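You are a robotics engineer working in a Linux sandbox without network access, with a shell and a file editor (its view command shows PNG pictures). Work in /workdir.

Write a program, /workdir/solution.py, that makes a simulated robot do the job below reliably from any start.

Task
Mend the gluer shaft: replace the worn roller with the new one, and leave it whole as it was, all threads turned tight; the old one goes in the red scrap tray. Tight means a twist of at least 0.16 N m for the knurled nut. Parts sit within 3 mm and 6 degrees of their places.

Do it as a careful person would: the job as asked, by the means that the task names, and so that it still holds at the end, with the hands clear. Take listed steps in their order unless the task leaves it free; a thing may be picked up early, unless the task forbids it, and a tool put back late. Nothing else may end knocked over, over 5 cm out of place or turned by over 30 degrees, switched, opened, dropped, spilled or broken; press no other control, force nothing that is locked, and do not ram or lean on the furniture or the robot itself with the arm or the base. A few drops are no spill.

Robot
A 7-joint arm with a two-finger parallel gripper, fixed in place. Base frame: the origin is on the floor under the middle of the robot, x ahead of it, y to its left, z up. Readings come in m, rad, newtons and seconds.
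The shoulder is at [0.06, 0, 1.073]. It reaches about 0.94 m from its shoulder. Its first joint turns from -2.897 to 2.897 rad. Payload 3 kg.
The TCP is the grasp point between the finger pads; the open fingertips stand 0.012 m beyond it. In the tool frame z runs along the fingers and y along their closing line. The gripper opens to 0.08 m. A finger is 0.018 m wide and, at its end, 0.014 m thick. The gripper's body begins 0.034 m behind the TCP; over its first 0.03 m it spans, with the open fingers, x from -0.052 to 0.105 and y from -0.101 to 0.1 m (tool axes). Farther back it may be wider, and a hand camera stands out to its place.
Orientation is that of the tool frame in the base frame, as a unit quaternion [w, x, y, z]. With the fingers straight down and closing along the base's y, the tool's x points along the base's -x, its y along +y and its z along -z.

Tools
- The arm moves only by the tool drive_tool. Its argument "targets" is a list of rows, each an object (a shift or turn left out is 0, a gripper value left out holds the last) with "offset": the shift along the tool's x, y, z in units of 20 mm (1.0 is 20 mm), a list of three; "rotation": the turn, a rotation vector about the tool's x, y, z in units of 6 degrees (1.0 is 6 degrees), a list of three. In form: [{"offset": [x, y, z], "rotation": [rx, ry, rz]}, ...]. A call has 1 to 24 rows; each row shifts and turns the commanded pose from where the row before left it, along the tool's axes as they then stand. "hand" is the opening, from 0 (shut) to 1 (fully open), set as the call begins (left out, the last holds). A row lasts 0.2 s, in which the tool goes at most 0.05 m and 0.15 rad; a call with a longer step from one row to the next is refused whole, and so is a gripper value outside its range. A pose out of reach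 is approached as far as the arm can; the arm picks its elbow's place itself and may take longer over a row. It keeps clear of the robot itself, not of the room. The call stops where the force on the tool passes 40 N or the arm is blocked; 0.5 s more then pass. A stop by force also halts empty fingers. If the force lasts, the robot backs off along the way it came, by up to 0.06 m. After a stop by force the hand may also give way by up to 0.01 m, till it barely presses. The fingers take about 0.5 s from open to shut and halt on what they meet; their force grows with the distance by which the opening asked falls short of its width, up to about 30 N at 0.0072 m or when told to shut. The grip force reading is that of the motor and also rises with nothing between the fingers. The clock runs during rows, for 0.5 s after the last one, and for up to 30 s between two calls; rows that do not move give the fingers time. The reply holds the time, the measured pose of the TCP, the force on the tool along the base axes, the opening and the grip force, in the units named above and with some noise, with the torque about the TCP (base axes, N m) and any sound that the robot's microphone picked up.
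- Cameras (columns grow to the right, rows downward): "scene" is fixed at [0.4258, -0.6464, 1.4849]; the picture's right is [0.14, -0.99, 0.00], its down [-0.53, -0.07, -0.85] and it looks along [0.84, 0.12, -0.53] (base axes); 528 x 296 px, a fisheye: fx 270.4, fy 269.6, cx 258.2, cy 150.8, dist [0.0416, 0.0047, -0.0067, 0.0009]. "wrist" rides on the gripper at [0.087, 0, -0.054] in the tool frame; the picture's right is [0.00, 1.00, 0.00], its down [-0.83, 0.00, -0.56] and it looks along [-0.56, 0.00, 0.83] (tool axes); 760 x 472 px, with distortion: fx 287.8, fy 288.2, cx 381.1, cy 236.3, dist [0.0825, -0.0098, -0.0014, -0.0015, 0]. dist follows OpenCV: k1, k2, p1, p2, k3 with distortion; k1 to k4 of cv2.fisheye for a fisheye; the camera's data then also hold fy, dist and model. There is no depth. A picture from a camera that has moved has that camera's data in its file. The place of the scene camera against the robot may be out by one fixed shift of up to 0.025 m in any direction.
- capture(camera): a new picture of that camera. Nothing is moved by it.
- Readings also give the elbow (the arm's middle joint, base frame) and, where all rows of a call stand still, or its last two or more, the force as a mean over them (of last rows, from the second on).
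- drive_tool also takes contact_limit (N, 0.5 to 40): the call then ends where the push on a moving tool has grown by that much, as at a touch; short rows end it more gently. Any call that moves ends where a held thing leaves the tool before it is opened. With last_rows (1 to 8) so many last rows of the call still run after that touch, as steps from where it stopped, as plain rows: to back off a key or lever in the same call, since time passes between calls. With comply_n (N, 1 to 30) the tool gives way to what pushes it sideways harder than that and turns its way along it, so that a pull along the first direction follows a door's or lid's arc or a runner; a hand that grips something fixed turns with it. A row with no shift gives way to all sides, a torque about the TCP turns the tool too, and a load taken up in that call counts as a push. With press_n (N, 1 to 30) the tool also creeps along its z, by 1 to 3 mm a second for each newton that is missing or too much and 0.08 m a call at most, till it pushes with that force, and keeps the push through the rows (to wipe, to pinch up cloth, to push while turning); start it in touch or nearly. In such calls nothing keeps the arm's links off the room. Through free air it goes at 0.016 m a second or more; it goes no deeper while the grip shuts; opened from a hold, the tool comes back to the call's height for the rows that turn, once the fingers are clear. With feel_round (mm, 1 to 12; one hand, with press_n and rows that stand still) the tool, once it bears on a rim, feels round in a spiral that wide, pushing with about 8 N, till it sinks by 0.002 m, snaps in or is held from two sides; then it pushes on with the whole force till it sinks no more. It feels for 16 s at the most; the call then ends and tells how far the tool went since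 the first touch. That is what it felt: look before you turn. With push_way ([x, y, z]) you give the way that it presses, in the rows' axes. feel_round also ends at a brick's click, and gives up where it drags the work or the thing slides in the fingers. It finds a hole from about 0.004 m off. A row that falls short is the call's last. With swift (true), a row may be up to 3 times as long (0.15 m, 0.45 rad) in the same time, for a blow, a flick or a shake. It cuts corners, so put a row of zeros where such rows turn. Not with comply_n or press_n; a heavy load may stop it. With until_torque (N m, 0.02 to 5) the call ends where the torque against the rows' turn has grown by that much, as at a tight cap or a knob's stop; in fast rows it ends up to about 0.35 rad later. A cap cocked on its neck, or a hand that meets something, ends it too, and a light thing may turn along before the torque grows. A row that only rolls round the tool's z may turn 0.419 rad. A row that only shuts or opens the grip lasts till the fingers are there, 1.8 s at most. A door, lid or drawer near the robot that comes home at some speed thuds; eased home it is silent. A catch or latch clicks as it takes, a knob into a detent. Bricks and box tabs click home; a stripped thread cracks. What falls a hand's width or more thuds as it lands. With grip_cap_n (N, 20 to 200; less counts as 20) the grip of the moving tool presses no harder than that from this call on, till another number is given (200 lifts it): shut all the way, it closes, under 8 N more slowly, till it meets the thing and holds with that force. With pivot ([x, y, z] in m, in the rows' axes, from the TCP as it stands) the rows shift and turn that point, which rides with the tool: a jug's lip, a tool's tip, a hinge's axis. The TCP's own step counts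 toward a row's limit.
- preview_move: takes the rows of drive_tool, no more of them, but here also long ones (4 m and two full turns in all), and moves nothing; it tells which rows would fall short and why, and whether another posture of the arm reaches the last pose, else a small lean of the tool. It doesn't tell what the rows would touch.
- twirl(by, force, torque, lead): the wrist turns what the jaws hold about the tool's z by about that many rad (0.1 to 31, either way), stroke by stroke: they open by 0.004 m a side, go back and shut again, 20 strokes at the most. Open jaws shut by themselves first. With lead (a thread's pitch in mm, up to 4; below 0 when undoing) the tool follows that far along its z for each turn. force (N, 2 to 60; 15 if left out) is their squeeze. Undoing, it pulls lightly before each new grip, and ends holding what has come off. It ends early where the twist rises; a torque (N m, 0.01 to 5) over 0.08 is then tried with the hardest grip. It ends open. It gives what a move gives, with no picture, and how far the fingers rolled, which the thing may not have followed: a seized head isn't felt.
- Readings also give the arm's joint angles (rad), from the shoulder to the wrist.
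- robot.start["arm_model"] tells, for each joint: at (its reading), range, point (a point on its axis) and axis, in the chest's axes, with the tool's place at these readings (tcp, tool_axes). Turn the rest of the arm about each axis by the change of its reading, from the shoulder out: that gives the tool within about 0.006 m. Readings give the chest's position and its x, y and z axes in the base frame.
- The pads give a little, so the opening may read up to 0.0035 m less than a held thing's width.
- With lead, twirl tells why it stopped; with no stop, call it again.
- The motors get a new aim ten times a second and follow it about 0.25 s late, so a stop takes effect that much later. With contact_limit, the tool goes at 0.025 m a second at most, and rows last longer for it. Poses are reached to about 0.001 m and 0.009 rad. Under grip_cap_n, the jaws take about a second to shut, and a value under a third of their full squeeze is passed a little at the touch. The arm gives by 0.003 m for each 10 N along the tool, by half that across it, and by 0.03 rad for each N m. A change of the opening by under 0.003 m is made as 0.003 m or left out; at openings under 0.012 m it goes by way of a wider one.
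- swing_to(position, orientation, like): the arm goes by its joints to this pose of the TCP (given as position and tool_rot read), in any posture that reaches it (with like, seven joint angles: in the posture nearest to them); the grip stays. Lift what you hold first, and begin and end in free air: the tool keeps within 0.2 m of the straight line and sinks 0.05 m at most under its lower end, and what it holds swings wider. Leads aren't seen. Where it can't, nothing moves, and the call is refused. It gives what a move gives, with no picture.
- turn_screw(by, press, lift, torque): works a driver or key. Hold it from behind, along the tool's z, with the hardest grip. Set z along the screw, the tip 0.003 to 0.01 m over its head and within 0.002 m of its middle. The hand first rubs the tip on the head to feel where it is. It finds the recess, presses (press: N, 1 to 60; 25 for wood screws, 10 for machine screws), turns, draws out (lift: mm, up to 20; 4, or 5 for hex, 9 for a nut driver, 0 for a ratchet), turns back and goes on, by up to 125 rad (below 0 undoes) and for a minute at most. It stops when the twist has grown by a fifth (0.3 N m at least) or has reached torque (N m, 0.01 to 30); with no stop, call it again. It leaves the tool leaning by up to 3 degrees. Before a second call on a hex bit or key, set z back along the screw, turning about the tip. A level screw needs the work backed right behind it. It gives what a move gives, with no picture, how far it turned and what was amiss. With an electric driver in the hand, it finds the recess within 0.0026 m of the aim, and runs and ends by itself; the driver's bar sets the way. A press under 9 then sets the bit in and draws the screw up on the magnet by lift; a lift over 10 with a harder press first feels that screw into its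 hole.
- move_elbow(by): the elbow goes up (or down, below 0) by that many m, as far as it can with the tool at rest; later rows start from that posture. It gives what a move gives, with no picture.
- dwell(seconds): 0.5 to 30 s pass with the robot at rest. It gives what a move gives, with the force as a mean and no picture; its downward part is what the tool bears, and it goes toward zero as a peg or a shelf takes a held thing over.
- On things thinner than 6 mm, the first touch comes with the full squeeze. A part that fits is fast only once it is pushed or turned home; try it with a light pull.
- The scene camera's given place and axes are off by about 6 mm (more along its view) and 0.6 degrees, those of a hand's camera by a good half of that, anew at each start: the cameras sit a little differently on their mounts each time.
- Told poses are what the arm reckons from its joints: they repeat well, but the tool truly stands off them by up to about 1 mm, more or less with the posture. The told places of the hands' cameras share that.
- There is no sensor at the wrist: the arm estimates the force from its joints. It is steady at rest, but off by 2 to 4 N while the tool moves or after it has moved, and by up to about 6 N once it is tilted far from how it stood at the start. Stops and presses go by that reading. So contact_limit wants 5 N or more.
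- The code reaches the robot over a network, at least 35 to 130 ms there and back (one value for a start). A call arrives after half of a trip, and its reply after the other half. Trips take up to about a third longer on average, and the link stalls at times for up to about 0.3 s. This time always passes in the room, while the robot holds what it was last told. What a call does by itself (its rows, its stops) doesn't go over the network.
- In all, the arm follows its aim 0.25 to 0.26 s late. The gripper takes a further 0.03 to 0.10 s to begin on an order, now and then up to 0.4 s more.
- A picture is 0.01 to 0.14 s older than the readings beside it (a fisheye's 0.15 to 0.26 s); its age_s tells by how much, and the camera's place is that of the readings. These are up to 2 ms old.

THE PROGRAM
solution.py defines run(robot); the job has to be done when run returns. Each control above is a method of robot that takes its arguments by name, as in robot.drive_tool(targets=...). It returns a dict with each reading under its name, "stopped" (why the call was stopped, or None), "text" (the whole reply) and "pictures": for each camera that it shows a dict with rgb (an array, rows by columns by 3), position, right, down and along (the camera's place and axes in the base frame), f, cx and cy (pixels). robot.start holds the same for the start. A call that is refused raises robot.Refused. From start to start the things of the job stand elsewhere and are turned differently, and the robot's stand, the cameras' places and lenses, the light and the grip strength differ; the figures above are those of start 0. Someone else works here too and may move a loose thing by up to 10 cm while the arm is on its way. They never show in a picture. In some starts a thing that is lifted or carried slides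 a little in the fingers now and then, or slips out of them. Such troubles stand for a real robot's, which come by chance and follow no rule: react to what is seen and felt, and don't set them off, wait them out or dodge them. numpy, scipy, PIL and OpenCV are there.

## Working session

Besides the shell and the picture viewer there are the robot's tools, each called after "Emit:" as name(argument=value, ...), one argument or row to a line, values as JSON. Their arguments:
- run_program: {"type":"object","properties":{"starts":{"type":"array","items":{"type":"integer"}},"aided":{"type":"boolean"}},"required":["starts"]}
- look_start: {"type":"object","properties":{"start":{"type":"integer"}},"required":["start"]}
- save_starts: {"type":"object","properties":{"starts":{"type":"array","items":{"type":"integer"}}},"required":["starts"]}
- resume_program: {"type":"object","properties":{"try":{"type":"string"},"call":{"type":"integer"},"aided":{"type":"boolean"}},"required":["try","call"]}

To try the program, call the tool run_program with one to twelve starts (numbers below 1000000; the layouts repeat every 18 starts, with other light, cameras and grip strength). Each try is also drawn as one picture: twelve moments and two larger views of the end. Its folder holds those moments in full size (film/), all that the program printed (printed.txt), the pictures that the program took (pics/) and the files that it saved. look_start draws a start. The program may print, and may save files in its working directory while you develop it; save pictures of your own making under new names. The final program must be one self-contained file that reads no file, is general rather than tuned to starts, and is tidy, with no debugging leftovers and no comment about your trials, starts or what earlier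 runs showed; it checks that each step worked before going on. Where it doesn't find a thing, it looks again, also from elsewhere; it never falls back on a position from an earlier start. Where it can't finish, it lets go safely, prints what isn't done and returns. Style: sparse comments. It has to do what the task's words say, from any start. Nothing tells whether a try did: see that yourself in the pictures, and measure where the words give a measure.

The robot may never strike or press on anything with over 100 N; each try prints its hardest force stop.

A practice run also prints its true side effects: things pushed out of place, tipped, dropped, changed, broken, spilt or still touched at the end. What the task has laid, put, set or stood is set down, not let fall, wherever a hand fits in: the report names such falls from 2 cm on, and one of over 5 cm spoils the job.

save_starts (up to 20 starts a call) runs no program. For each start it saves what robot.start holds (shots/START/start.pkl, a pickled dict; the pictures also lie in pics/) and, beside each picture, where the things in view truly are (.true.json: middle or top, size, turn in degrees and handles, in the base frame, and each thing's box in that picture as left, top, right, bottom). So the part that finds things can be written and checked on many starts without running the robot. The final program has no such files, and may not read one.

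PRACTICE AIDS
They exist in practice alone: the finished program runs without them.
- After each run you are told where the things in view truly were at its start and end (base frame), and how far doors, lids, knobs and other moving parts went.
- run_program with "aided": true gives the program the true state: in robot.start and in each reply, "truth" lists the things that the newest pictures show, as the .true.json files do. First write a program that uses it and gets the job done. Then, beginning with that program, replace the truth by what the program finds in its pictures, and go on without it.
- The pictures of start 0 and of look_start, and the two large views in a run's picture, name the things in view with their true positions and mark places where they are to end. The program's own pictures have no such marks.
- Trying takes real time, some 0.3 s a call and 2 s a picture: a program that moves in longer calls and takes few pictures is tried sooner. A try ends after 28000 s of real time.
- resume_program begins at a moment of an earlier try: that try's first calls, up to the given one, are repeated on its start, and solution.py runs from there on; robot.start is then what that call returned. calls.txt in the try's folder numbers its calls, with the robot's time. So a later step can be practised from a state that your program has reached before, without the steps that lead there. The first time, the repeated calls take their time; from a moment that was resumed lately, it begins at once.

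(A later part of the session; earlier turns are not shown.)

```bash
cd /workdir; cat src/e_job.py
```

```text
# ---------------------------------------------------------------- the job

LEANS = 0.0, 0.2, 0.35, -0.2, 0.5, 0.73, -0.35, 0.9, -0.5, 1.0
DEEP_LEAN = 0.73  # lets the hand's body pass the shaft's tip while the fingers hold the seated roller
STEEP_LEAN = 0.9
SWEEP = MOST_TURN - LEAST_TURN
THREAD_START = 0.0105  # the nut's height over its seat where the thread lets go of it

# offset: from the TCP to the part's top, and twist: the turn of its hexagon, both as at yaw 0.
Hold = namedtuple('Hold', 'offset twist lean tilt')


class Job:
    def __init__(self, robot):
        self.robot, self.arm = robot, Arm(robot)
        self.wood, self.mount = None, np.zeros(6)
        self.bench = self.hold = self.carried = None
        self.todo = [('find the shaft', self.survey), ('take off the nut', lambda: self.set_aside(NUT)),
                     ('take off the sleeve', lambda: self.set_aside(SLEEVE)), ('scrap the worn roller', self.scrap),
                     ('fit the new roller', lambda: self.refit(NEW)), ('put back the sleeve', lambda: self.refit(SLEEVE)),
                     ('put back the nut', lambda: self.refit(NUT)), ('tighten the nut', self.tighten),
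                     ('see that the worn roller is in the tray', self.check_tray)]

    def mend(self):
        while self.todo:
            step = self.todo[0][1]
            try:
                self.persist(step)
            except Stuck:
                # Once the worn roller is off the shaft, it can wait for the last step.
                if step != self.scrap or WORN in self.bench.fitted or self.arm.held:
                    raise
            del self.todo[0]

    def persist(self, step):
        for attempt in range(10):
            try:
                if attempt:
                    self.recover()
                return step()
            except Mishap as mishap:
                trouble = mishap
                print(f'Trying again: {mishap}.')
        raise Stuck(trouble)

    def recover(self):
        """Back away, and see whether a part that has slipped is on the shaft."""
        part, near = self.carried, self.arm.point
        if not self.arm.held:
            self.arm.rest(8)
            self.arm.open(self.arm.state['grip_width'] + 0.008)
        if self.bench:
            self.rise()
        if part and not self.arm.held:
            if apart(near, self.bench.foot) < 0.03 and self.gap(part) is not None:
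                self.bench.fitted.append(part)
            self.carried = None

    def finish(self):
        """Set down what is held and lift the hand clear."""
        try:
            if self.arm.held:
                self.park()
        except (Mishap, self.robot.Refused):
            if self.arm.held:
                self.arm.feel(self.arm.pose._replace(point=at_height(self.arm.point, self.bench.z)), 6)
        self.arm.open(self.arm.state['grip_width'] + 0.008)
        if self.bench:
            self.arm.go(raised(self.arm.pose, self.transit + 0.03))

    # ------------------------------------------------------------ looking

    def look(self):
        return View(self.robot.capture(camera='wrist')['pictures']['wrist'], self.wood, self.mount)

    def look_past_fingers(self, view=None):
        view = view or self.look()
        for box in hand_boxes(self.arm.state['grip_width'])[:6]:
            view.hide(self.arm.point + corners(box) @ self.arm.axes.T)
        return view

    def scan(self, lost=None):
        """Take a picture; note how the held part sits and where the loose things are."""
        view, part = self.look(), self.arm.held
        if part:
            to_base = turned(self.arm.pose.yaw * UP)
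            face = self.hold.tilt < 1 and find_held(view, part, self.arm.point + to_base @ self.hold.offset)
            if face:
                self.hold = Hold((face.top - self.arm.point) @ to_base, face.yaw - self.arm.pose.yaw, self.hold.lean,
                                 np.linalg.norm(face.tilt))
            view.hide(cylinder(self.arm.point + to_base @ self.hold.offset, part.radius, -part.height, 0))
        return self.bench.scan(self.look_past_fingers(view), part, lost)

    def survey(self):
        arm, first = self.arm, np.clip(bearing(np.array(self.robot.start['position'])), -1.4, 1.4)
        arm.open(0.08)
        for side in sorted(first + np.arange(-6, 7) * 0.45, key=lambda side: abs(side - 0.9 * first)):
            if abs(side) > 1.9:
                continue
            arm.square(Pose(SHOULDER + 0.45 * heading(side) + 0.08 * UP, side))
            self.wood = None
            views = [self.look_past_fingers()]
            self.wood, foot = views[0].wood, find_stand(views[0])
            if foot is not None:
                arm.move(Pose(foot - 0.12 * heading(bearing(foot)) + 0.38 * UP, bearing(foot), 0.25))
                views.append(self.look_past_fingers())
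                foot = find_stand(views[1])
            if foot is not None:
                break
        else:
            raise Stuck('the shaft is nowhere to be seen')

        over = Pose(foot + (SHAFT_TIP + 0.055) * UP, bearing(foot))
        arm.move(over)
        arm.square(over)
        for turn in -1.55, 1.55, 3.1, 0:
            arm.move(over._replace(yaw=over.yaw + turn), turn=ROLL)
            views.append(self.look_past_fingers())
        foot, yaw, _, share = calibrate(views[2:], foot, plate_yaw(views[2:], foot), 0.01)
        if share > 0.4:
            foot, yaw, mount, share = calibrate(views[2:], self.touch_tip(foot), yaw, 0.0002)
        if share < 0.45:
            raise Mishap('the stand is not as it should look')
        self.mount = mount
        for view in views:
            view.remount(mount)
        self.bench = Bench(Place(foot, yaw), find_card(views[:2], foot), views)
        self.transit, self.lowest = foot[2] + SHAFT_TIP + 0.045, foot[2] + SHAFT_TIP - 0.032
        for view in views:
            self.bench.scan(view)

    def touch_tip(self, foot):
        """Feel for the shaft's tip with shut fingers; gives the foot at its true height."""
        arm, tip = self.arm, Pose(foot + (SHAFT_TIP + 0.012) * UP, bearing(foot))
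        arm.move(raised(tip, tip.point[2] + 0.025), hand=0.0)
        heights = []
        while len(heights) < 2 or abs(heights[-1] - heights[-2]) > 0.001:
            if len(heights) > 4 or arm.feel(tip._replace(point=tip.point - 0.02 * UP), 6) < 0.002:
                raise Mishap("the shaft's tip could not be felt")
            heights.append(arm.point[2])
            arm.move(tip._replace(point=at_height(tip.point, heights[-1] + 0.008)))
        arm.move(raised(tip, heights[-1] + 0.033), hand=1.0)
        return at_height(foot, heights[-1] - 0.012 - SHAFT_TIP)

    def search(self, thing, near):
        """Look from one place after another until a loose part or the tray is seen."""
        bench, side = self.bench, bearing(self.bench.foot)
        if self.arm.held:
            self.park()
        self.rise()
        self.arm.open(0.08)
        areas = [bench.foot + 0.22 * heading(side + turn) for turn in (3.14, 1.3, -1.3)] + [bench.foot]
        for area, turn in [(near, turn) for turn in (0, 1.6, 3.1)] + [(area, turn) for turn in (0, 1.6) for area in areas]:
            point = at_radius(at_height(area - 0.06 * heading(bearing(area) + turn), bench.z + 0.25), 0.4, 0.75)
            if self.travel(Pose(point, bearing(point) + turn)):
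                if thing in self.scan(thing) and (not bench.lies(thing) or self.look_down_on(thing)):
                    return
        raise Stuck(f'the {"tray" if thing is TRAY else thing.name} is nowhere to be seen')

    def look_down_on(self, part):
        """Make sure, from straight above, of a part that seems to lie on its side."""
        near = self.bench.loose.pop(part).top
        for yaw in bearing(near) + np.array([0, 1.6, 3.1]):
            if self.travel(Pose(at_height(near + 0.05 * heading(yaw), self.transit), yaw)) and part in self.scan(part):
                return True
        return False

    def gap(self, part):
        """How far over its seat a part sits on the shaft; None if it isn't there."""
        for turn in 0, 0, 1.6:
            if apart(self.arm.point, self.bench.foot) < 0.01:
                gap = find_on_shaft(self.look(), part, self.bench.foot)
                if gap is not None:
                    return gap
            self.over_shaft(turn, opening=0.08)
        return find_on_shaft(self.look(), part, self.bench.foot)

    # ------------------------------------------------------------ getting about

    def rise(self):
        if self.arm.point[2] < self.transit - 0.003:
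            self.arm.move(raised(self.arm.pose, self.transit), step=0.03)

    def travel(self, goal):
        """Go over everything to a pose at or above goal; False if there is no way."""
        self.rise()
        start, over, obstacles = self.arm.pose, raised(goal, self.transit), self.bench.obstacles()
        if self.arm.is_at(over):
            return self.arm.reaches([goal])
        routes = [[over]]
        for z in self.transit, self.transit + 0.1:
            routes.append([raised(pose._replace(point=at_radius(pose.point, 0.45, 0.6)), z) for pose in (start, over)] + [over])

        def margins(poses):
            return np.min([(clearance(pose, 0.08, obstacles), spare_reach(pose)) for pose in poses], 0)

        least = np.minimum(margins([start, over]) - 0.002, 0.012)
        for route in routes:
            path = [pose for leg in zip([start] + route, route) for pose in between(*leg, 12)]
            if all(margins(path) >= least) and self.arm.reaches(route + [goal]):
                for pose in route:
                    self.arm.move(pose)
                return True
        return False

    def over_shaft(self, turn=0.0, opening=None):
        pose = Pose(at_height(self.bench.foot, self.transit), bearing(self.bench.foot) + turn)
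        if not self.arm.is_at(pose):
            if not self.travel(pose):
                raise Mishap('there is no way to the shaft')
            if abs(turn) < 0.6:
                self.arm.square(pose)
        if opening and abs(self.arm.state['grip_width'] - opening) > 0.003:
            self.arm.open(opening)

    def options(self, part, top, lean, stack=True):
        """Poses and openings with which the hand fits round a part whose top is there, the best first."""
        obstacles = self.bench.obstacles(part, stack)
        obstacles = obstacles[obstacles[:, 2] > self.bench.level(top)]
        obstacles = obstacles[np.argsort(np.linalg.norm(obstacles - top - 0.05 * UP, axis=1))[:900]]
        swept = np.vstack([obstacles - z * UP for z in (0, 0.025, 0.06, 0.11)])
        turns = np.linspace(LEAST_TURN + 0.1, MOST_TURN - 0.05, 28)
        if self.bench.lies(part):
            turns = wrap(self.bench.loose[part].yaw - bearing(top), TURN / 2) + np.array([0, TURN / 2])
        options = []
        for turn, slack in product(turns[turns < MOST_TURN], (0.02, 0.008)):
            pose = self.pose_at(part, top, bearing(top) + turn, lean)
            opening = min(0.08, 2 * part.radius + slack)
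            body = np.vstack([corners(box) for box in hand_boxes(opening)[6:]]) @ tool_axes(pose.yaw, lean)[2]
            spare = min(spare_reach(pose), spare_reach(raised(pose, self.transit)))
            if spare < 0 or pose.point[2] + body.min() < self.bench.z + 0.005:
                continue
            room = clearance(pose, opening, swept)
            if room > 0.002:
                usual = 2.35 if lean > 0.4 else 0.0
                cost = 0.15 * abs(turn - usual) - 60 * min(room, 0.02) - 20 * min(spare, 0.025) - 15 * slack
                options.append((cost, pose, opening))
        return [option[1:] for option in sorted(options, key=lambda option: option[0])]

    def pose_at(self, part, top, yaw, lean):
        """The pose that grips a part whose top is there, or that brings the held one there."""
        if self.arm.held is part:
            return Pose(top - turned(yaw * UP) @ self.hold.offset, yaw, lean)
        point = top - part.height / 2 * UP - part.rise * tool_axes(yaw, lean)[:, 2]
        tips = 0.012 * np.cos(lean) + 0.009 * abs(np.sin(lean)) + 0.0006
        return raised(Pose(point, yaw, lean), top[2] - part.height + tips)

    def approach(self, part, top, leans, stack=True):
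        """Travel to above the best of the options, and give it."""
        for lean in leans:
            for pose, opening in self.options(part, top, lean, stack)[:8]:
                if self.travel(pose):
                    return pose, opening
        return None, None

    # ------------------------------------------------------------ picking up and setting down

    def grip(self, part, pose, top, hexagon=0.0):
        if self.arm.feel(pose, 8) > 0.004:
            raise Mishap(f'the hand met something on its way to the {part.name}')
        self.arm.shut_on(part)
        self.arm.held = self.carried = part
        self.hold = Hold((top - pose.point) @ turned(pose.yaw * UP), hexagon - pose.yaw, pose.lean, 0.0)
        self.bench.loose.pop(part, None)
        if part in self.bench.fitted:
            self.bench.fitted.remove(part)

    def top_of(self, part):
        top = self.bench.loose[part].top
        if self.bench.lies(part):
            return top - (part.rise - 0.007) * UP
        level = self.bench.level(top) + part.height
        return top if top[2] > level + 0.005 else at_height(top, level)

    def pick(self, part, leans):
        """Lift a part off the bench, with one of these leans if the hand fits so."""
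        arm, bench = self.arm, self.bench
        top = bench.loose[part].top if part in bench.loose else arm.point
        for attempt in range(8):
            if part not in bench.loose or bench.lies(part):
                self.search(part, top)
            top, lying = self.top_of(part), bench.lies(part)
            pose, opening = self.approach(part, top, sorted(LEANS, key=lambda lean: not lying and lean not in leans))
            if pose is None:
                del bench.loose[part]
                raise Mishap(f'the hand does not fit round the {part.name}')
            for z, allowed in (self.transit, 0.008), (pose.point[2] + 0.04, 0.004):
                arm.move(raised(self.pose_at(part, top, pose.yaw, pose.lean), z), hand=opening / 0.08)
                # Some leans hide the part from the camera; after a few tries the search's find has to do.
                if not lying and part not in self.scan() and attempt < 3:
                    del bench.loose[part]
                if part not in bench.loose or apart(self.top_of(part), top) > allowed:
                    break
                top = self.top_of(part)
            else:
                self.grip(part, self.pose_at(part, top, pose.yaw, pose.lean), top, bench.loose[part].yaw)
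                overhang = 0.031 + part.radius - apart(top, bench.foot)
                if overhang > 0:
                    away = at_height(top - bench.foot, 0.0) / apart(top, bench.foot)
                    arm.move(arm.pose._replace(point=arm.point + overhang * away + 0.003 * UP), step=0.005)
                self.rise()
                if not lying:
                    return
                top = self.tip_over()
        raise Mishap(f'the {part.name} could not be picked up')

    def fetch(self, part, leans):
        """Get a part into the hand, upright and with one of these leans; it is gripped anew if need be."""
        for _ in range(3):
            if self.arm.held is part and self.hold.lean in leans and self.hold.tilt < 0.045:
                return
            if self.arm.held:
                self.park()
            self.pick(part, leans)
        raise Mishap(f'the {part.name} could not be gripped the right way')

    def set_down(self, pose, opening, foot):
        arm, part = self.arm, self.arm.held
        top = foot + part.height * UP
        pose = self.pose_at(part, top - 0.0015 * UP, pose.yaw, pose.lean)
        arm.move(raised(pose, pose.point[2] + 0.035))
        if arm.feel(pose, 6) > 0.009:
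            raise Mishap(f'something is in the way of the {part.name}')
        arm.open(opening)
        self.bench.loose[part], self.carried = Face(top, 0.0, np.zeros(3), 0.0), None
        self.rise()
        if part not in self.scan():
            self.search(part, top)

    def park(self):
        """Set the held part down on a free spot of the bench."""
        part = self.arm.held
        for spot in self.bench.free_spots()[:25]:
            if self.bench.room_at(spot) > 0.055:
                pose, opening = self.approach(part, spot + part.height * UP, [self.hold.lean])
                if pose is not None:
                    self.scan()
                    if self.bench.room_at(spot) > 0.045:
                        return self.set_down(pose, opening, spot)
        raise Mishap(f'there is no room for the {part.name}')

    def tip_over(self):
        """Set the held part down with the hand leaning so far that it settles on another face."""
        part = self.arm.held
        depth = part.radius * np.cos(STEEP_LEAN) + part.height / 2 * np.sin(STEEP_LEAN)
        self.hold = Hold(0.006 * tool_axes(0.0, STEEP_LEAN)[:, 2] + (part.height - depth) * UP, 0.0, STEEP_LEAN, np.inf)
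        self.park()
        return self.bench.loose[part].top

    # ------------------------------------------------------------ taking apart

    def stroke(self, gap, start, angle, force=200):
        """Turn the nut once by the wrist, following its thread. Gives the gap that it should have now."""
        arm = self.arm
        arm.move(self.nut_pose(gap, start), turn=ROLL)
        arm.shut_on(NUT, force)
        gap = min(gap + angle * PITCH / TURN, THREAD_START)
        arm.go(self.nut_pose(gap, start + angle), turn=ROLL)
        arm.open(0.052)
        return gap

    def nut_pose(self, gap, turn):
        foot = self.bench.foot
        return Pose(foot + (NUT.seat + NUT.height / 2 + 0.003 + gap) * UP, bearing(foot) + turn)

    def reach_nut(self, gap):
        self.over_shaft(opening=0.056)
        if self.arm.feel(self.nut_pose(gap, 0.0), 8) > 0.004:
            raise Mishap('the hand met something on its way to the nut')
        self.arm.move(self.nut_pose(gap, 0.0))

    def unscrew(self, gap):
        self.reach_nut(gap)
        for _ in range(int(np.ceil(max(THREAD_START + 0.0005 - gap, 0.001) / (SWEEP * PITCH / TURN)))):
            gap = self.stroke(gap, LEAST_TURN, SWEEP)
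        self.arm.move(self.nut_pose(gap, 0.0), turn=ROLL)
        gap = self.gap(NUT)
        if gap is None or gap < THREAD_START - 0.0012:
            raise Mishap('the nut is still on its thread')
        return gap

    def take_off(self, part, gap):
        """Grip a part on the shaft and lift it clear."""
        arm, foot = self.arm, self.bench.foot
        top = foot + (part.seat + part.height + gap) * UP
        pose = self.pose_at(part, top, bearing(foot), 0.0)
        if pose.point[2] < self.lowest:
            self.over_shaft(opening=0.08)
            pose, _ = self.approach(part, top, [DEEP_LEAN], stack=False)
            if pose is None:
                raise Stuck(f'the hand does not fit round the {part.name}')
            arm.move(raised(pose, foot[2] + SHAFT_TIP))
        elif part is not NUT or arm.point[2] > self.transit - 0.01:
            self.over_shaft(opening=0.08)
            arm.move(raised(pose, foot[2] + SHAFT_TIP + 0.02))
        self.lift_off(part, pose, top)

    def lift_off(self, part, pose, top):
        arm = self.arm
        self.grip(part, pose, top)
        if part is NUT and arm.feel(raised(pose, pose.point[2] + 0.008), 10) > 0.002:
            arm.go(pose)
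            arm.open(0.052)
            raise Mishap('the nut is still on its thread')
        clear = pose.point[2] + self.bench.z + SHAFT_TIP + 0.003 - (top[2] - part.height)
        arm.move(raised(pose, max(clear, arm.point[2])), step=0.008, comply_n=4)
        arm.move(raised(pose, self.transit))

    def free(self, part):
        """Take a part off the shaft if it is still there."""
        if part in self.bench.fitted:
            gap = self.gap(part)
            if gap is None:
                raise Mishap(f'the {part.name} is not to be seen on the shaft')
            self.take_off(part, self.unscrew(gap) if part is NUT else gap)

    def set_aside(self, part):
        self.free(part)
        if not self.arm.held:
            self.search(part, self.arm.point)
            if not self.bench.in_tray(self.bench.loose[part].top):
                return
            self.pick(part, LEANS)
        self.park()

    def scrap(self):
        arm, bench = self.arm, self.bench
        if bench.tray is None:
            self.search(TRAY, bench.foot)
        self.free(WORN)
        for _ in range(6):
            foot = bench.tray.point + 0.004 * UP
            top = foot + WORN.height * UP
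            pose, opening = self.approach(WORN, top, [self.hold.lean]) if arm.held else (None, None)
            if pose is None:
                if arm.held:
                    self.park()
                self.pick(WORN, [lean for lean in LEANS if self.options(WORN, top, lean)])
            elif not self.sees_tray(pose):
                self.search(TRAY, top)
            elif apart(bench.tray.point, top) < 0.006 and self.travel(pose):
                self.set_down(pose, opening, foot)
                if bench.in_tray(bench.loose[WORN].top):
                    return
        raise Mishap('the worn roller is not in the tray')

    def sees_tray(self, pose):
        """Look at the tray from over it. A leaning hand backs off for that, since its load hides what is under it."""
        self.travel(pose._replace(point=pose.point + 0.17 * max(pose.lean, 0) * heading(pose.yaw)))
        return TRAY in self.scan()

    def check_tray(self):
        self.search(WORN, self.bench.tray.point)
        if not self.bench.in_tray(self.bench.loose[WORN].top):
            self.scrap()

    # ------------------------------------------------------------ putting together

    def thread_on(self, part):
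        """Lower the held part over the shaft as far as the hand can follow it, and let go."""
        arm, foot = self.arm, self.bench.foot
        self.over_shaft()
        self.scan()
        if self.hold.tilt > 0.045:
            raise Mishap(f'the {part.name} has tilted in the fingers')
        yaw = bearing(foot)
        if part.hexed:
            yaw += wrap(self.bench.stand.yaw - self.hold.twist - yaw, TURN / 6)
            self.over_shaft(yaw - bearing(foot))
            self.scan()
            yaw += wrap(self.bench.stand.yaw - self.hold.twist - yaw, TURN / 6)

        def with_foot_at(height):
            return self.pose_at(part, foot + (height + part.height) * UP, yaw, 0.0)

        def slides_on(**options):
            arm.press(6 if part is NUT else 10, **options)
            return arm.point[2] < with_foot_at(rim - 0.004).point[2]

        rim = SHAFT_TIP if part is NUT else HEXAGON_TOP
        arm.move(with_foot_at(SHAFT_TIP + 0.008))
        if arm.feel(with_foot_at(rim + 0.003), 8) > 0.003:
            raise Mishap(f"the {part.name} met the shaft's tip")
        for wiggle in 0, 0.07, -0.07:
            if wiggle:
                arm.go(with_foot_at(rim + 0.004)._replace(yaw=arm.pose.yaw))
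                arm.go(with_foot_at(rim + 0.004)._replace(yaw=yaw + wiggle))
            if slides_on(comply_n=3) or slides_on(feel_round=3):
                break
        else:
            raise Mishap(f'the {part.name} does not slide onto the shaft')
        if part is not NUT:
            z = max(with_foot_at(part.seat - 0.002).point[2], self.lowest)
            arm.feel(Pose(at_height(arm.point, z), arm.pose.yaw), 12)
        arm.open(2 * part.radius + 0.016)
        self.bench.fitted.append(part)
        self.carried = None
        if part is not NUT:
            arm.move(raised(arm.pose, foot[2] + SHAFT_TIP + 0.015), hand=1.0)

    def push_home(self, part):
        """Press the roller down with the fingertips, one on each side of the shaft."""
        self.over_shaft(opening=0.032)
        self.arm.feel(Pose(at_height(self.bench.foot, self.lowest - 0.002), self.arm.pose.yaw), 20)
        self.over_shaft(opening=0.08)

    def turn_nut_over(self, gap):
        """Take the nut off from the side, with level fingers, and tip it onto its other face."""
        foot, obstacles = self.bench.foot, self.bench.obstacles(stack=False)
        top = foot + (NUT.seat + NUT.height + gap) * UP
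        poses = [self.pose_at(NUT, top, bearing(foot) + turn, -TURN / 4) for turn in (1.3, -1.3, 1.6, -1.6, 0.9, -0.9)]
        self.over_shaft(opening=0.06)
        for pose in poses:
            above = raised(pose, self.transit + 0.08)
            if clearance(pose, 0.06, obstacles) > 0.008 and self.travel(above) and self.arm.reaches([pose]):
                self.arm.move(raised(pose, foot[2] + SHAFT_TIP + 0.015))
                self.lift_off(NUT, pose, top)
                self.arm.move(above)
                return self.tip_over()
        raise Stuck('the nut cannot be turned over')

    def refit(self, part):
        if part not in self.bench.fitted:
            self.fetch(part, [0.0])
            self.thread_on(part)
        gap = self.gap(part)
        if gap is None:
            self.bench.fitted.remove(part)
            raise Mishap(f'the {part.name} is not on the shaft')
        if gap > (THREAD_START + 0.003 if part is NUT else 0.0025):
            if part.hexed and gap < 0.016:
                self.push_home(part)
            else:
                self.take_off(part, gap)
            raise Mishap(f'the {part.name} has not gone home')
        if part is NUT and gap < THREAD_START / 2:
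            self.turn_nut_over(gap)
            raise Mishap('the nut did not catch the thread that way up')

    def tighten(self):
        gap = self.gap(NUT)
        if gap is None:
            self.refit(NUT)
            gap = THREAD_START
        self.reach_nut(gap)
        for _ in range(10):
            # Whole strokes stop well short of the seat; the rest is done by feel.
            angle = 0.9 * gap * TURN / PITCH - 1.6
            if angle < 0.7:
                break
            count = int(np.ceil(angle / SWEEP))
            for _ in range(1 if gap > THREAD_START - 0.001 else count):
                gap = self.stroke(gap - 0.0003, MOST_TURN, -angle / count, 30) + 0.0003
            gap = self.gap(NUT)
            if gap is None:
                raise Mishap('the nut is not on the shaft')
            if self.arm.point[2] > self.transit - 0.01:
                self.reach_nut(gap)
        else:
            raise Mishap('the nut does not run down its thread')
        twists = []
        for force in 30, 30, 200, 200:
            twists.append(self.snug(force))
            if twists[-1] > 0.35 or sum(twist > 0.2 for twist in twists) > 1:
                break
        else:
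            raise Mishap('the nut does not come tight')
        gap = self.gap(NUT)
        if gap is None or gap > 0.0012:
            raise Mishap('the nut is not down on its seat')

    def snug(self, force):
        """Turn the nut on in small steps until it resists. Gives the twist that falls away on letting go."""
        arm = self.arm

        def turn_to(turn):
            arm.go(self.nut_pose(0.0, turn))
            return arm.twist

        turns = np.arange(MOST_TURN - 0.3, LEAST_TURN, -0.09)
        arm.move(self.nut_pose(0.0, turns[0]), turn=ROLL)
        idle = np.mean([turn_to(turn) for turn in turns[1:7]])
        arm.shut_on(NUT, force)
        twists = [0.0] * 3
        for turn in turns[7:]:
            twists.append(turn_to(turn) - idle)
            if twists[-1] > 0.45 or np.mean(twists[-4:]) > 0.28:
                break
        arm.rest(3)
        loaded = arm.twist
        arm.open(0.052)
        arm.rest(3)
        return loaded - arm.twist


def run(robot):
    job = Job(robot)
    try:
        job.mend()
    except (Stuck, robot.Refused) as trouble:
        print(f'Stopped: {trouble}. Not done: {", ".join(name for name, _ in job.todo)}.')
    try:
        job.finish()
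    except (Mishap, robot.Refused) as trouble:
        print(f'The hand is not clear: {trouble}.')
    if not job.todo:
        print('The new roller is on the shaft, the nut is tight and the worn roller is in the scrap tray.')
```

```bash
cd /workdir; cat src/d_bench.py src/z_debug.py
```

```text
# ---------------------------------------------------------------- the bench

CARD_HALF, CARD_HEIGHT, CARD_SLOPE = 0.26, 0.26, 0.32


def within(points, place, size, margin=0.0):
    local = (points - place.point) @ turned(place.yaw * UP)
    return (np.abs(local[..., 0]) < size[0] + margin) & (np.abs(local[..., 1]) < size[1] + margin)


def cylinder(foot, radius, low, high):
    return np.vstack([circle(foot + z * UP, radius, 24) for z in np.linspace(low, high, int((high - low) / 0.012) + 2)])


class Bench:
    """What is known of the things on the bench."""

    def __init__(self, stand, card, views):
        self.stand, self.card, self.views = stand, card, views
        self.foot, self.z = stand.point, stand.point[2]
        self.tray = None
        self.fitted = [WORN, SLEEVE, NUT]
        self.loose = {}

    def stack(self):
        shaft = [cylinder(self.foot, 0.02, 0.01, 0.08), cylinder(self.foot, 0.028, 0.042, 0.064),
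                 cylinder(self.foot, 0.01, 0.08, SHAFT_TIP)]
        return np.vstack(shaft + [cylinder(self.foot, p.radius, p.seat, p.seat + p.height) for p in self.fitted])

    def obstacles(self, but=None, stack=True):
        things = [box_sides(self.foot + PLATE[2] * UP, self.stand.yaw, np.array(PLATE) * k)[0] for k in (0.6, 0.8, 1)]
        things += [circle(self.foot + side * heading(self.stand.yaw) + 0.006 * UP, 0.011, 8) for side in (-0.066, 0.066)]
        things += [cylinder(face.top, p.radius, -p.height, 0) for p, face in self.loose.items() if p is not but]
        if stack:
            things.append(self.stack())
        if self.tray:
            things += [box_sides(self.tray.point + z * UP, self.tray.yaw, np.array(TRAY) - inset)[0]
                       for z, inset in ((0.012, 0.003), (TRAY[2], 0.003), (TRAY[2], 0))]
        if self.card:
            slope = UP + CARD_SLOPE * heading(self.card.yaw)
            edge = self.card.point + np.outer(np.arange(-CARD_HALF, CARD_HALF, 0.015), heading(self.card.yaw + TURN / 4))
            things += [edge + z * slope - 0.003 * heading(self.card.yaw) for z in np.arange(0, CARD_HEIGHT, 0.02)]
        return np.vstack(things)

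    def behind_card(self, points, margin=0.0):
        if not self.card:
            return np.zeros(points.shape[:-1], bool)
        return within(points, Place(self.card.point + 0.3 * heading(self.card.yaw), self.card.yaw), (0.3, CARD_HALF), margin)

    def in_tray(self, point):
        return self.tray is not None and within(point, self.tray, TRAY, -0.012)

    def level(self, point):
        """Height of what a part stands on at this point."""
        if within(point, self.stand, PLATE, 0.012):
            return self.z + 0.01
        return self.z + (0.004 if self.in_tray(point) else 0)

    def lies(self, part):
        return part in self.loose and np.linalg.norm(self.loose[part].tilt) > 1

    def scan(self, view, held=None, lost=None):
        """Note where the tray and the loose parts are. Gives those that are in the picture."""
        view.hide(self.stack())
        seen = set()
        tray = find_tray(view, self.z)
        if tray and not self.behind_card(tray.point):
            self.tray = tray
            seen.add(TRAY)
        middle = view.on_level((view.lens['cx'], view.lens['cy']), self.z)
        for part in PARTS:
            if part is held or part in self.fitted:
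                continue

            def possible(points):
                taken = [apart(points, face.top) < 0.02 for other, face in self.loose.items() if other is not part]
                return ~np.any(taken + [self.behind_card(points)], 0)

            def find(centre, half):
                standing = find_standing(view, part, centre, half, possible)
                return standing or part is lost and find_lying(view, part, centre[2], possible)

            face = find(middle, 0.08 + view.eye[2] - self.z)
            if face and self.level(face.top) > self.z:
                face = find(at_height(face.top, self.level(face.top)), 0.02) or face
            if face:
                self.loose[part] = face
                seen.add(part)
        return seen

    def bare(self, point):
        """Whether the first pictures showed nothing but wood round a point."""
        rings = np.array([circle(point, radius, 18) for radius in (0.02, 0.05, 0.08)])
        samples = [view.sample(rings) for view in self.views]
        wood = [(like(tones, WOOD, 0.1) > 0.5) & (np.abs(tones[..., 0]) < 0.6) & clear for tones, clear in samples]
        return np.any(wood, 0).mean() > 0.95

    def room_at(self, point):
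        room = [apart(point, self.foot) - 0.07] + [apart(point, face.top) - p.radius for p, face in self.loose.items()]
        return min(room + ([apart(point, self.tray.point) - 0.085] if self.tray else []))

    def free_spots(self):
        """Places to set a part down, the best first."""
        spots = [spot for radius in np.arange(0.15, 0.31, 0.03) for spot in circle(self.foot, radius, 30)
                 if 0.4 < apart(spot, SHOULDER) < 0.7 and self.room_at(spot) > 0.055
                 and not self.behind_card(spot, 0.12) and self.bare(spot)]
        return sorted(spots, key=lambda spot: apart(spot, self.foot) - 3 * min(self.room_at(spot), 0.1))
# ---------------------------------------------------------------- development shim
import pickle as _pk, sys as _sys, time as _time, traceback as _tb
_LOG = open('log.txt', 'w', buffering=1); _say = print
np.set_printoptions(precision=4, suppress=True, linewidth=220)
_TN = {NUT: 'knurled nut', SLEEVE: 'long spacer sleeve', WORN: 'worn roller', NEW: 'new roller'}
def _log(*a): _say(*a, file=_LOG)
def print(*a): _log('>>>', *a); _say(*a)
_T = {}; _J = []
def _stack():
    f = _sys._getframe(2); n = []
    while f:
        if f.f_code.co_name not in ('call', 'go', 'move', '<lambda>', 'mend', 'persist', 'run', '_run', 'inner', '<listcomp>', '<genexpr>') and f.f_code.co_filename == _stack.__code__.co_filename: n.append(f.f_code.co_name)
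        f = f.f_back
    return '.'.join(n[::-1])
class _Spy:
    def __init__(self, robot): self.r = robot; self.start = robot.start; self.Refused = robot.Refused; self.last = robot.start; self.n = 0; self.c = 0
    def __getattr__(self, name):
        def inner(**kw):
            where = _stack()
            try: r = getattr(self.r, name)(**kw)
            except self.Refused as e: _log('REFUSED', name, where, e); raise
            self.c += 1
            for t in r.get('truth', []): _T[t['name']] = t
            if name == 'capture':
                self.n += 1; d = dict(r); d['last'] = {k: v for k, v in self.last.items() if k != 'pictures'}
                if _J: d['job'] = dict(wood=_J[0].wood, mount=_J[0].mount, held=_J[0].arm.held and _J[0].arm.held.name, foot=_J[0].bench and _J[0].bench.foot)
                if _SAVE: _pk.dump(d, open(f'{self.n:02d}_{where.split(".")[0]}.pkl', 'wb'))
                _log(f'#{self.c} SHOT {self.n} {where}')
            elif name == 'preview_move':
                if 'short' in r['text']: _log(f'#{self.c} preview', where, r['text'][:150])
            else:
                self.last = r
                extra = [l for l in r['text'].split('\n') if 'sound' in l or 'out of reach' in l or 'thud' in l or 'crack' in l]
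                o = {k: v for k, v in kw.items() if k not in ('targets', 'position', 'orientation', 'like')}
                _log(f"#{self.c} {r['time']} {where} n={len(kw.get('targets', []))} {o or ''} p={r['position']} F={r['ft_force']} Tz={r['torque'][2]} w={r['grip_width']} g={r['grip_force']} q3={r['joint angles'][2]}", r['stopped'] and 'STOP ' + r['stopped'][:70] or '', extra or '')
            return r
        return inner
_SAVE = True
def _wrap(name, show):
    f = globals()[name]
    def inner(*a, **k):
        t = _time.process_time(); r = f(*a, **k); s = show(r, *a)
        if s: _log('     ', name, s, f'({_time.process_time() - t:.1f}s)')
        return r
    globals()[name] = inner
def _err(face, part):
    t = _T.get(_TN[part])
    if not t: return ''
    return f"err {((face.top - t['centre'] - part.height / 2 * UP) * 1000).round(1)} yaw {np.degrees(wrap(face.yaw - np.radians(t['yaw']), TURN / 6)) * part.hexed:.1f} truetilt {t['tilt']}"
_wrap('find_standing', lambda r, v, p, *a: r and f'{p.name} {r.top} share {r.share:.2f} {_err(r, p)}')
_wrap('find_lying', lambda r, v, p, *a: r and f'{p.name} {r.top} axis {r.yaw:.2f} share {r.share:.2f} {_err(r, p)}')
_wrap('find_held', lambda r, v, p, *a: f'{p.name} ' + (f'{r.top} tilt {np.degrees(r.tilt[:2]).round(1)} share {r.share:.2f} {_err(r, p)}' if r else 'NONE'))
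_wrap('find_on_shaft', lambda r, v, p, f: f"{p.name} gap {r if r is None else round(r * 1000, 2)} true {_T.get(_TN[p], {}).get('centre')} {_T.get(_TN[p], {}).get('yaw')}")
_wrap('find_tray', lambda r, *a: r and f"{r.point} {np.degrees(r.yaw):.1f} true {_T.get('scrap tray', {}).get('centre')}")
_wrap('find_stand', lambda r, *a: f'{r}')
_wrap('find_card', lambda r, *a: f'{r}')
_wrap('calibrate', lambda r, *a: f"{r} true {_T.get('belt roller', {}).get('centre')}")
_approach = Job.approach
def _ap(self, part, top, leans, stack=True):
    p, o = _approach(self, part, top, leans, stack)
    _log('      approach', part.name, top, p and f'turn {p.yaw - bearing(top):.2f} lean {p.lean} open {o} room {clearance(p, o, self.bench.obstacles(part, stack)):.4f} spare {spare_reach(p):.3f}')
    return p, o
Job.approach = _ap
_init = Job.__init__
def _in(self, robot): _init(self, robot); _J.append(self)
Job.__init__ = _in
_run = run
def run(robot):
    try: _run(_Spy(robot))
    except Exception: _log(_tb.format_exc()); raise
    _log('cpu', _time.process_time())
```

```bash
cd /workdir; head -60 runs/023_start39/log.txt | cut -c1-260; echo ....; grep -n -B3 "Trying again" runs/023_start39/log.txt | cut -c1-300
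```

```text
#1 0.8 survey.open.rest n=1 {'hand': 1.0} p=[0.4761, -0.1053, 1.0995] F=[0.0, 0.1, -0.1] Tz=0.01 w=0.0802 g=0.1 q3=-0.024  
#2 1.9 survey.square n=0  p=[0.4966, -0.1105, 1.1528] F=[-0.7, -1.1, -1.1] Tz=0.05 w=0.0802 g=0.1 q3=0.059  
#3 SHOT 1 survey.look_past_fingers.look
      find_stand [ 0.716  -0.0034  0.7483] (0.0s)
#4 3.4 survey n=4  p=[0.5959, -0.0024, 1.1282] F=[-0.9, -1.3, -0.9] Tz=-0.21 w=0.0802 g=0.0 q3=0.192  
#5 SHOT 2 survey.look_past_fingers.look
      find_stand [ 0.7183 -0.001   0.7517] (0.1s)
#6 5.3 survey n=6  p=[0.7187, -0.0009, 0.9519] F=[0.8, -1.3, 1.1] Tz=-0.05 w=0.0802 g=0.0 q3=0.166  
#7 6.4 survey.square n=0  p=[0.7186, -0.0011, 0.9517] F=[1.4, -2.7, -0.2] Tz=-0.06 w=0.0802 g=0.2 q3=0.003  
#8 7.9 survey n=4  p=[0.7185, -0.001, 0.9515] F=[0.2, -1.4, 0.4] Tz=-0.05 w=0.0802 g=0.0 q3=-0.236  
#9 SHOT 3 survey.look_past_fingers.look
#10 10.2 survey n=8  p=[0.7188, -0.0008, 0.952] F=[0.5, -1.5, -0.7] Tz=-0.18 w=0.0802 g=0.1 q3=0.246  
#11 SHOT 4 survey.look_past_fingers.look
#12 11.7 survey n=4  p=[0.7187, -0.0009, 0.9523] F=[-0.2, -0.8, -0.3] Tz=0.0 w=0.0802 g=0.1 q3=0.497  
#13 SHOT 5 survey.look_past_fingers.look
#14 14.0 survey n=8  p=[0.7179, -0.0008, 0.9522] F=[0.3, -0.6, -0.7] Tz=-0.06 w=0.0802 g=0.0 q3=0.0  
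#15 SHOT 6 survey.look_past_fingers.look
      calibrate (array([ 0.7244, -0.0007,  0.7381]), np.float64(1.575698621031691), array([-0.0006, -0.0026,  0.0001,  0.0007,  0.0061,  0.003 ]), np.float64(0.8362068965517241)) true [0.725, 0.0, 0.793] (0.2s)
#16 15.6 survey.touch_tip n=1 {'hand': 0.0} p=[0.7243, -0.0006, 0.9197] F=[0.9, -1.3, -0.4] Tz=-0.05 w=0.0 g=26.8 q3=0.002  
#17 19.1 survey.touch_tip.feel n=23 {'contact_limit': 6} p=[0.7247, -0.001, 0.8967] F=[-0.3, -2.2, 1.4] Tz=0.03 w=0.0 g=27.1 q3=0.002 STOP stopped in row 15: the force on the tool changed by as much as was ask 
#18 19.9 survey.touch_tip n=1  p=[0.7242, -0.0009, 0.9039] F=[1.3, -2.1, -0.8] Tz=0.04 w=0.0 g=27.1 q3=0.002  
#19 21.8 survey.touch_tip.feel n=15 {'contact_limit': 6} p=[0.7244, -0.0009, 0.8966] F=[-0.9, -1.1, 0.2] Tz=0.01 w=0.0 g=27.2 q3=0.002 STOP stopped in row 7: the force on the tool changed by as much as was aske 
#20 22.6 survey.touch_tip n=1  p=[0.7242, 0.0001, 0.9046] F=[-0.9, -1.5, -1.3] Tz=-0.01 w=0.0 g=27.1 q3=0.005  
#21 23.4 survey.touch_tip n=1 {'hand': 1.0} p=[0.7241, -0.0004, 0.929] F=[-0.1, -0.7, -0.8] Tz=-0.1 w=0.0802 g=0.0 q3=0.003  
      calibrate (array([ 0.7244, -0.0007,  0.7396]), np.float64(1.5756336077145507), array([-0.0007, -0.0017, -0.0012,  0.0006,  0.0061,  0.003 ]), np.float64(0.8653846153846154)) true [0.725, 0.0, 0.793] (0.2s)
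      find_card Place(point=array([0.9006, 0.009 , 0.7396]), yaw=np.float64(6.21)) (0.5s)
      find_tray [ 0.7784 -0.1545  0.7396] -77.1 true [0.779, -0.155, 0.752] (0.0s)
      find_standing new roller [ 0.5777 -0.1734  0.7616] share 0.84 err [-0.3 -0.4 -0.4] yaw 0.7 truetilt 0 (0.2s)
      find_tray [ 0.7795 -0.1548  0.7396] -77.5 true [0.779, -0.155, 0.752] (0.0s)
      find_standing new roller [ 0.5784 -0.1736  0.7616] share 0.86 err [ 0.4 -0.6 -0.4] yaw -0.4 truetilt 0 (0.1s)
      find_tray [ 0.7789 -0.1552  0.7396] -77.2 true [0.779, -0.155, 0.752] (0.0s)
      find_standing new roller [ 0.5777 -0.1755  0.7616] share 0.69 err [-0.3 -2.5 -0.4] yaw -0.1 truetilt 0 (0.1s)
      find_tray [ 0.7793 -0.1557  0.7396] -77.3 true [0.779, -0.155, 0.752] (0.0s)
      find_standing new roller [ 0.5776 -0.1757  0.7616] share 0.79 err [-0.4 -2.7 -0.4] yaw 0.5 truetilt 0 (0.1s)
      find_tray [ 0.7789 -0.1552  0.7396] -77.2 true [0.779, -0.155, 0.752] (0.0s)
#22 SHOT 7 set_aside.free.gap.look
      find_on_shaft knurled nut gap 0.19 true [0.725, 0.0, 0.874] -90.0 (0.0s)
#23 25.9 set_aside.free.unscrew.reach_nut.over_shaft.open.rest n=1 {'hand': 0.7} p=[0.7243, -0.0005, 0.9293] F=[-0.2, -1.0, -0.2] Tz=-0.07 w=0.0559 g=0.0 q3=0.003  
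#24 31.2 set_aside.free.unscrew.reach_nut.feel n=24 {'contact_limit': 8} p=[0.7245, -0.0005, 0.8836] F=[-0.9, -1.1, 1.5] Tz=0.09 w=0.0559 g=0.1 q3=0.003  
#25 32.4 set_aside.free.unscrew.reach_nut.feel n=3 {'contact_limit': 8} p=[0.7237, -0.001, 0.878] F=[0.1, -0.9, 0.4] Tz=-0.02 w=0.0559 g=0.0 q3=0.003  
#26 33.2 set_aside.free.unscrew.reach_nut n=1  p=[0.7237, -0.001, 0.8782] F=[0.1, -0.9, 0.6] Tz=-0.02 w=0.0559 g=0.0 q3=0.003  
#27 34.8 set_aside.free.unscrew.stroke n=5  p=[0.7244, -0.001, 0.8782] F=[0.4, -0.7, -0.8] Tz=0.01 w=0.0559 g=0.1 q3=-0.305  
#28 36.3 set_aside.free.unscrew.stroke.shut_on.rest n=1 {'hand': 0.0, 'grip_cap_n': 200} p=[0.7249, -0.0007, 0.8782] F=[0.7, -0.9, -0.1] Tz=-0.01 w=0.0391 g=35.0 q3=-0.304  
#29 39.4 set_aside.free.unscrew.stroke n=13  p=[0.7246, -0.0003, 0.8795] F=[-0.4, -0.2, -0.5] Tz=-0.07 w=0.0391 g=34.7 q3=0.592  
#30 40.4 set_aside.free.unscrew.stroke.open.rest n=1 {'hand': 0.6499999999999999} p=[0.7249, -0.0005, 0.879] F=[0.0, -0.9, -0.3] Tz=-0.01 w=0.0524 g=0.1 q3=0.59  
#31 43.6 set_aside.free.unscrew.stroke n=13  p=[0.7245, -0.0008, 0.8789] F=[-0.9, -1.6, -0.1] Tz=-0.01 w=0.0524 g=0.2 q3=-0.307  
#32 44.6 set_aside.free.unscrew.stroke.shut_on.rest n=1 {'hand': 0.0, 'grip_cap_n': 200} p=[0.725, -0.0005, 0.8788] F=[-1.2, -1.4, -0.4] Tz=-0.1 w=0.0395 g=35.1 q3=-0.304  
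#33 47.8 set_aside.free.unscrew.stroke n=13  p=[0.7247, -0.0002, 0.8802] F=[-0.9, -0.8, -1.4] Tz=-0.04 w=0.0395 g=35.4 q3=0.592  
#34 48.7 set_aside.free.unscrew.stroke.open.rest n=1 {'hand': 0.6499999999999999} p=[0.7248, -0.0002, 0.8803] F=[-0.1, -1.0, -0.7] Tz=-0.09 w=0.0524 g=0.0 q3=0.59  
#35 51.9 set_aside.free.unscrew.stroke n=13  p=[0.7241, -0.0007, 0.8803] F=[0.3, -1.2, 1.3] Tz=-0.13 w=0.0524 g=0.0 q3=-0.307  
#36 53.4 set_aside.free.unscrew.stroke.shut_on.rest n=1 {'hand': 0.0, 'grip_cap_n': 200} p=[0.7247, -0.0008, 0.8804] F=[2.8, -1.0, 0.9] Tz=-0.12 w=0.0388 g=35.1 q3=-0.305  
#37 56.6 set_aside.free.unscrew.stroke n=13  p=[0.7245, -0.0006, 0.8818] F=[-1.0, -1.0, -0.6] Tz=-0.07 w=0.0388 g=35.0 q3=0.588  
#38 57.6 set_aside.free.unscrew.stroke.open.rest n=1 {'hand': 0.6499999999999999} p=[0.7246, -0.0008, 0.882] F=[-0.2, -1.1, -0.4] Tz=-0.15 w=0.0521 g=0.2 q3=0.586  
#39 60.8 set_aside.free.unscrew.stroke n=13  p=[0.7243, -0.0009, 0.8816] F=[0.7, -0.5, -0.1] Tz=-0.12 w=0.0521 g=0.0 q3=-0.304  
#40 62.2 set_aside.free.unscrew.stroke.shut_on.rest n=1 {'hand': 0.0, 'grip_cap_n': 200} p=[0.7248, -0.0008, 0.8819] F=[0.2, -0.5, 0.3] Tz=-0.1 w=0.0395 g=34.9 q3=-0.302  
#41 65.4 set_aside.free.unscrew.stroke n=13  p=[0.7245, -0.0002, 0.8832] F=[0.3, -0.3, -0.9] Tz=0.01 w=0.0395 g=34.9 q3=0.586  
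#42 66.2 set_aside.free.unscrew.stroke.open.rest n=1 {'hand': 0.6499999999999999} p=[0.7246, -0.0003, 0.8833] F=[1.2, -0.4, -0.6] Tz=-0.03 w=0.0517 g=0.0 q3=0.585  
#43 69.4 set_aside.free.unscrew.stroke n=13  p=[0.7244, -0.0009, 0.8827] F=[1.0, -1.2, 0.9] Tz=-0.07 w=0.0517 g=0.0 q3=-0.304  
#44 70.3 set_aside.free.unscrew.stroke.shut_on.rest n=1 {'hand': 0.0, 'grip_cap_n': 200} p=[0.7248, -0.0006, 0.8829] F=[0.2, -0.6, 2.3] Tz=-0.09 w=0.0384 g=34.5 q3=-0.304  
#45 73.5 set_aside.free.unscrew.stroke n=13  p=[0.7245, -0.0003, 0.8842] F=[-0.9, 0.5, -1.2] Tz=-0.07 w=0.0384 g=35.1 q3=0.585  
....
124-#102 162.2 scrap.free.take_off.lift_off.grip.feel n=2 {'contact_limit': 8} p=[0.7222, 0.0018, 0.8332] F=[-1.1, 0.0, 1.6] Tz=0.18 w=0.0802 g=0.0 q3=-0.075  
125-#103 163.7 scrap.free.take_off.lift_off.grip.shut_on.rest n=1 {'hand': 0.0, 'grip_cap_n': 200} p=[0.7222, 0.0022, 0.8332] F=[-1.1, -0.1, 1.7] Tz=0.16 w=0.0551 g=34.9 q3=-0.073  
126-#104 165.2 scrap.free.take_off.lift_off n=9 {'comply_n': 4} p=[0.7224, 0.0022, 0.861] F=[-2.3, -0.6, 1.1] Tz=0.14 w=0.0551 g=34.4 q3=-0.061 STOP stopped in row 5: the force on the tool passed its limit at 40 N (the  
127:>>> Trying again: the arm was held up on its way.
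128-#105 166.2 recover.rise n=3  p=[0.7223, 0.0026, 0.8729] F=[0.8, 1.2, 5.1] Tz=0.14 w=0.0551 g=34.9 q3=-0.051 STOP stopped in row 3: the force on the tool passed its limit at 51 N (the  
129:>>> Trying again: the arm was held up on its way.
130-#106 167.2 recover.rise n=2  p=[0.7216, 0.0042, 0.8902] F=[-2.2, 0.7, 3.7] Tz=0.3 w=0.0555 g=34.9 q3=-0.037 STOP stopped in row 2: the force on the tool passed its limit at 61 N (the  
131:>>> Trying again: the arm was held up on its way.
```

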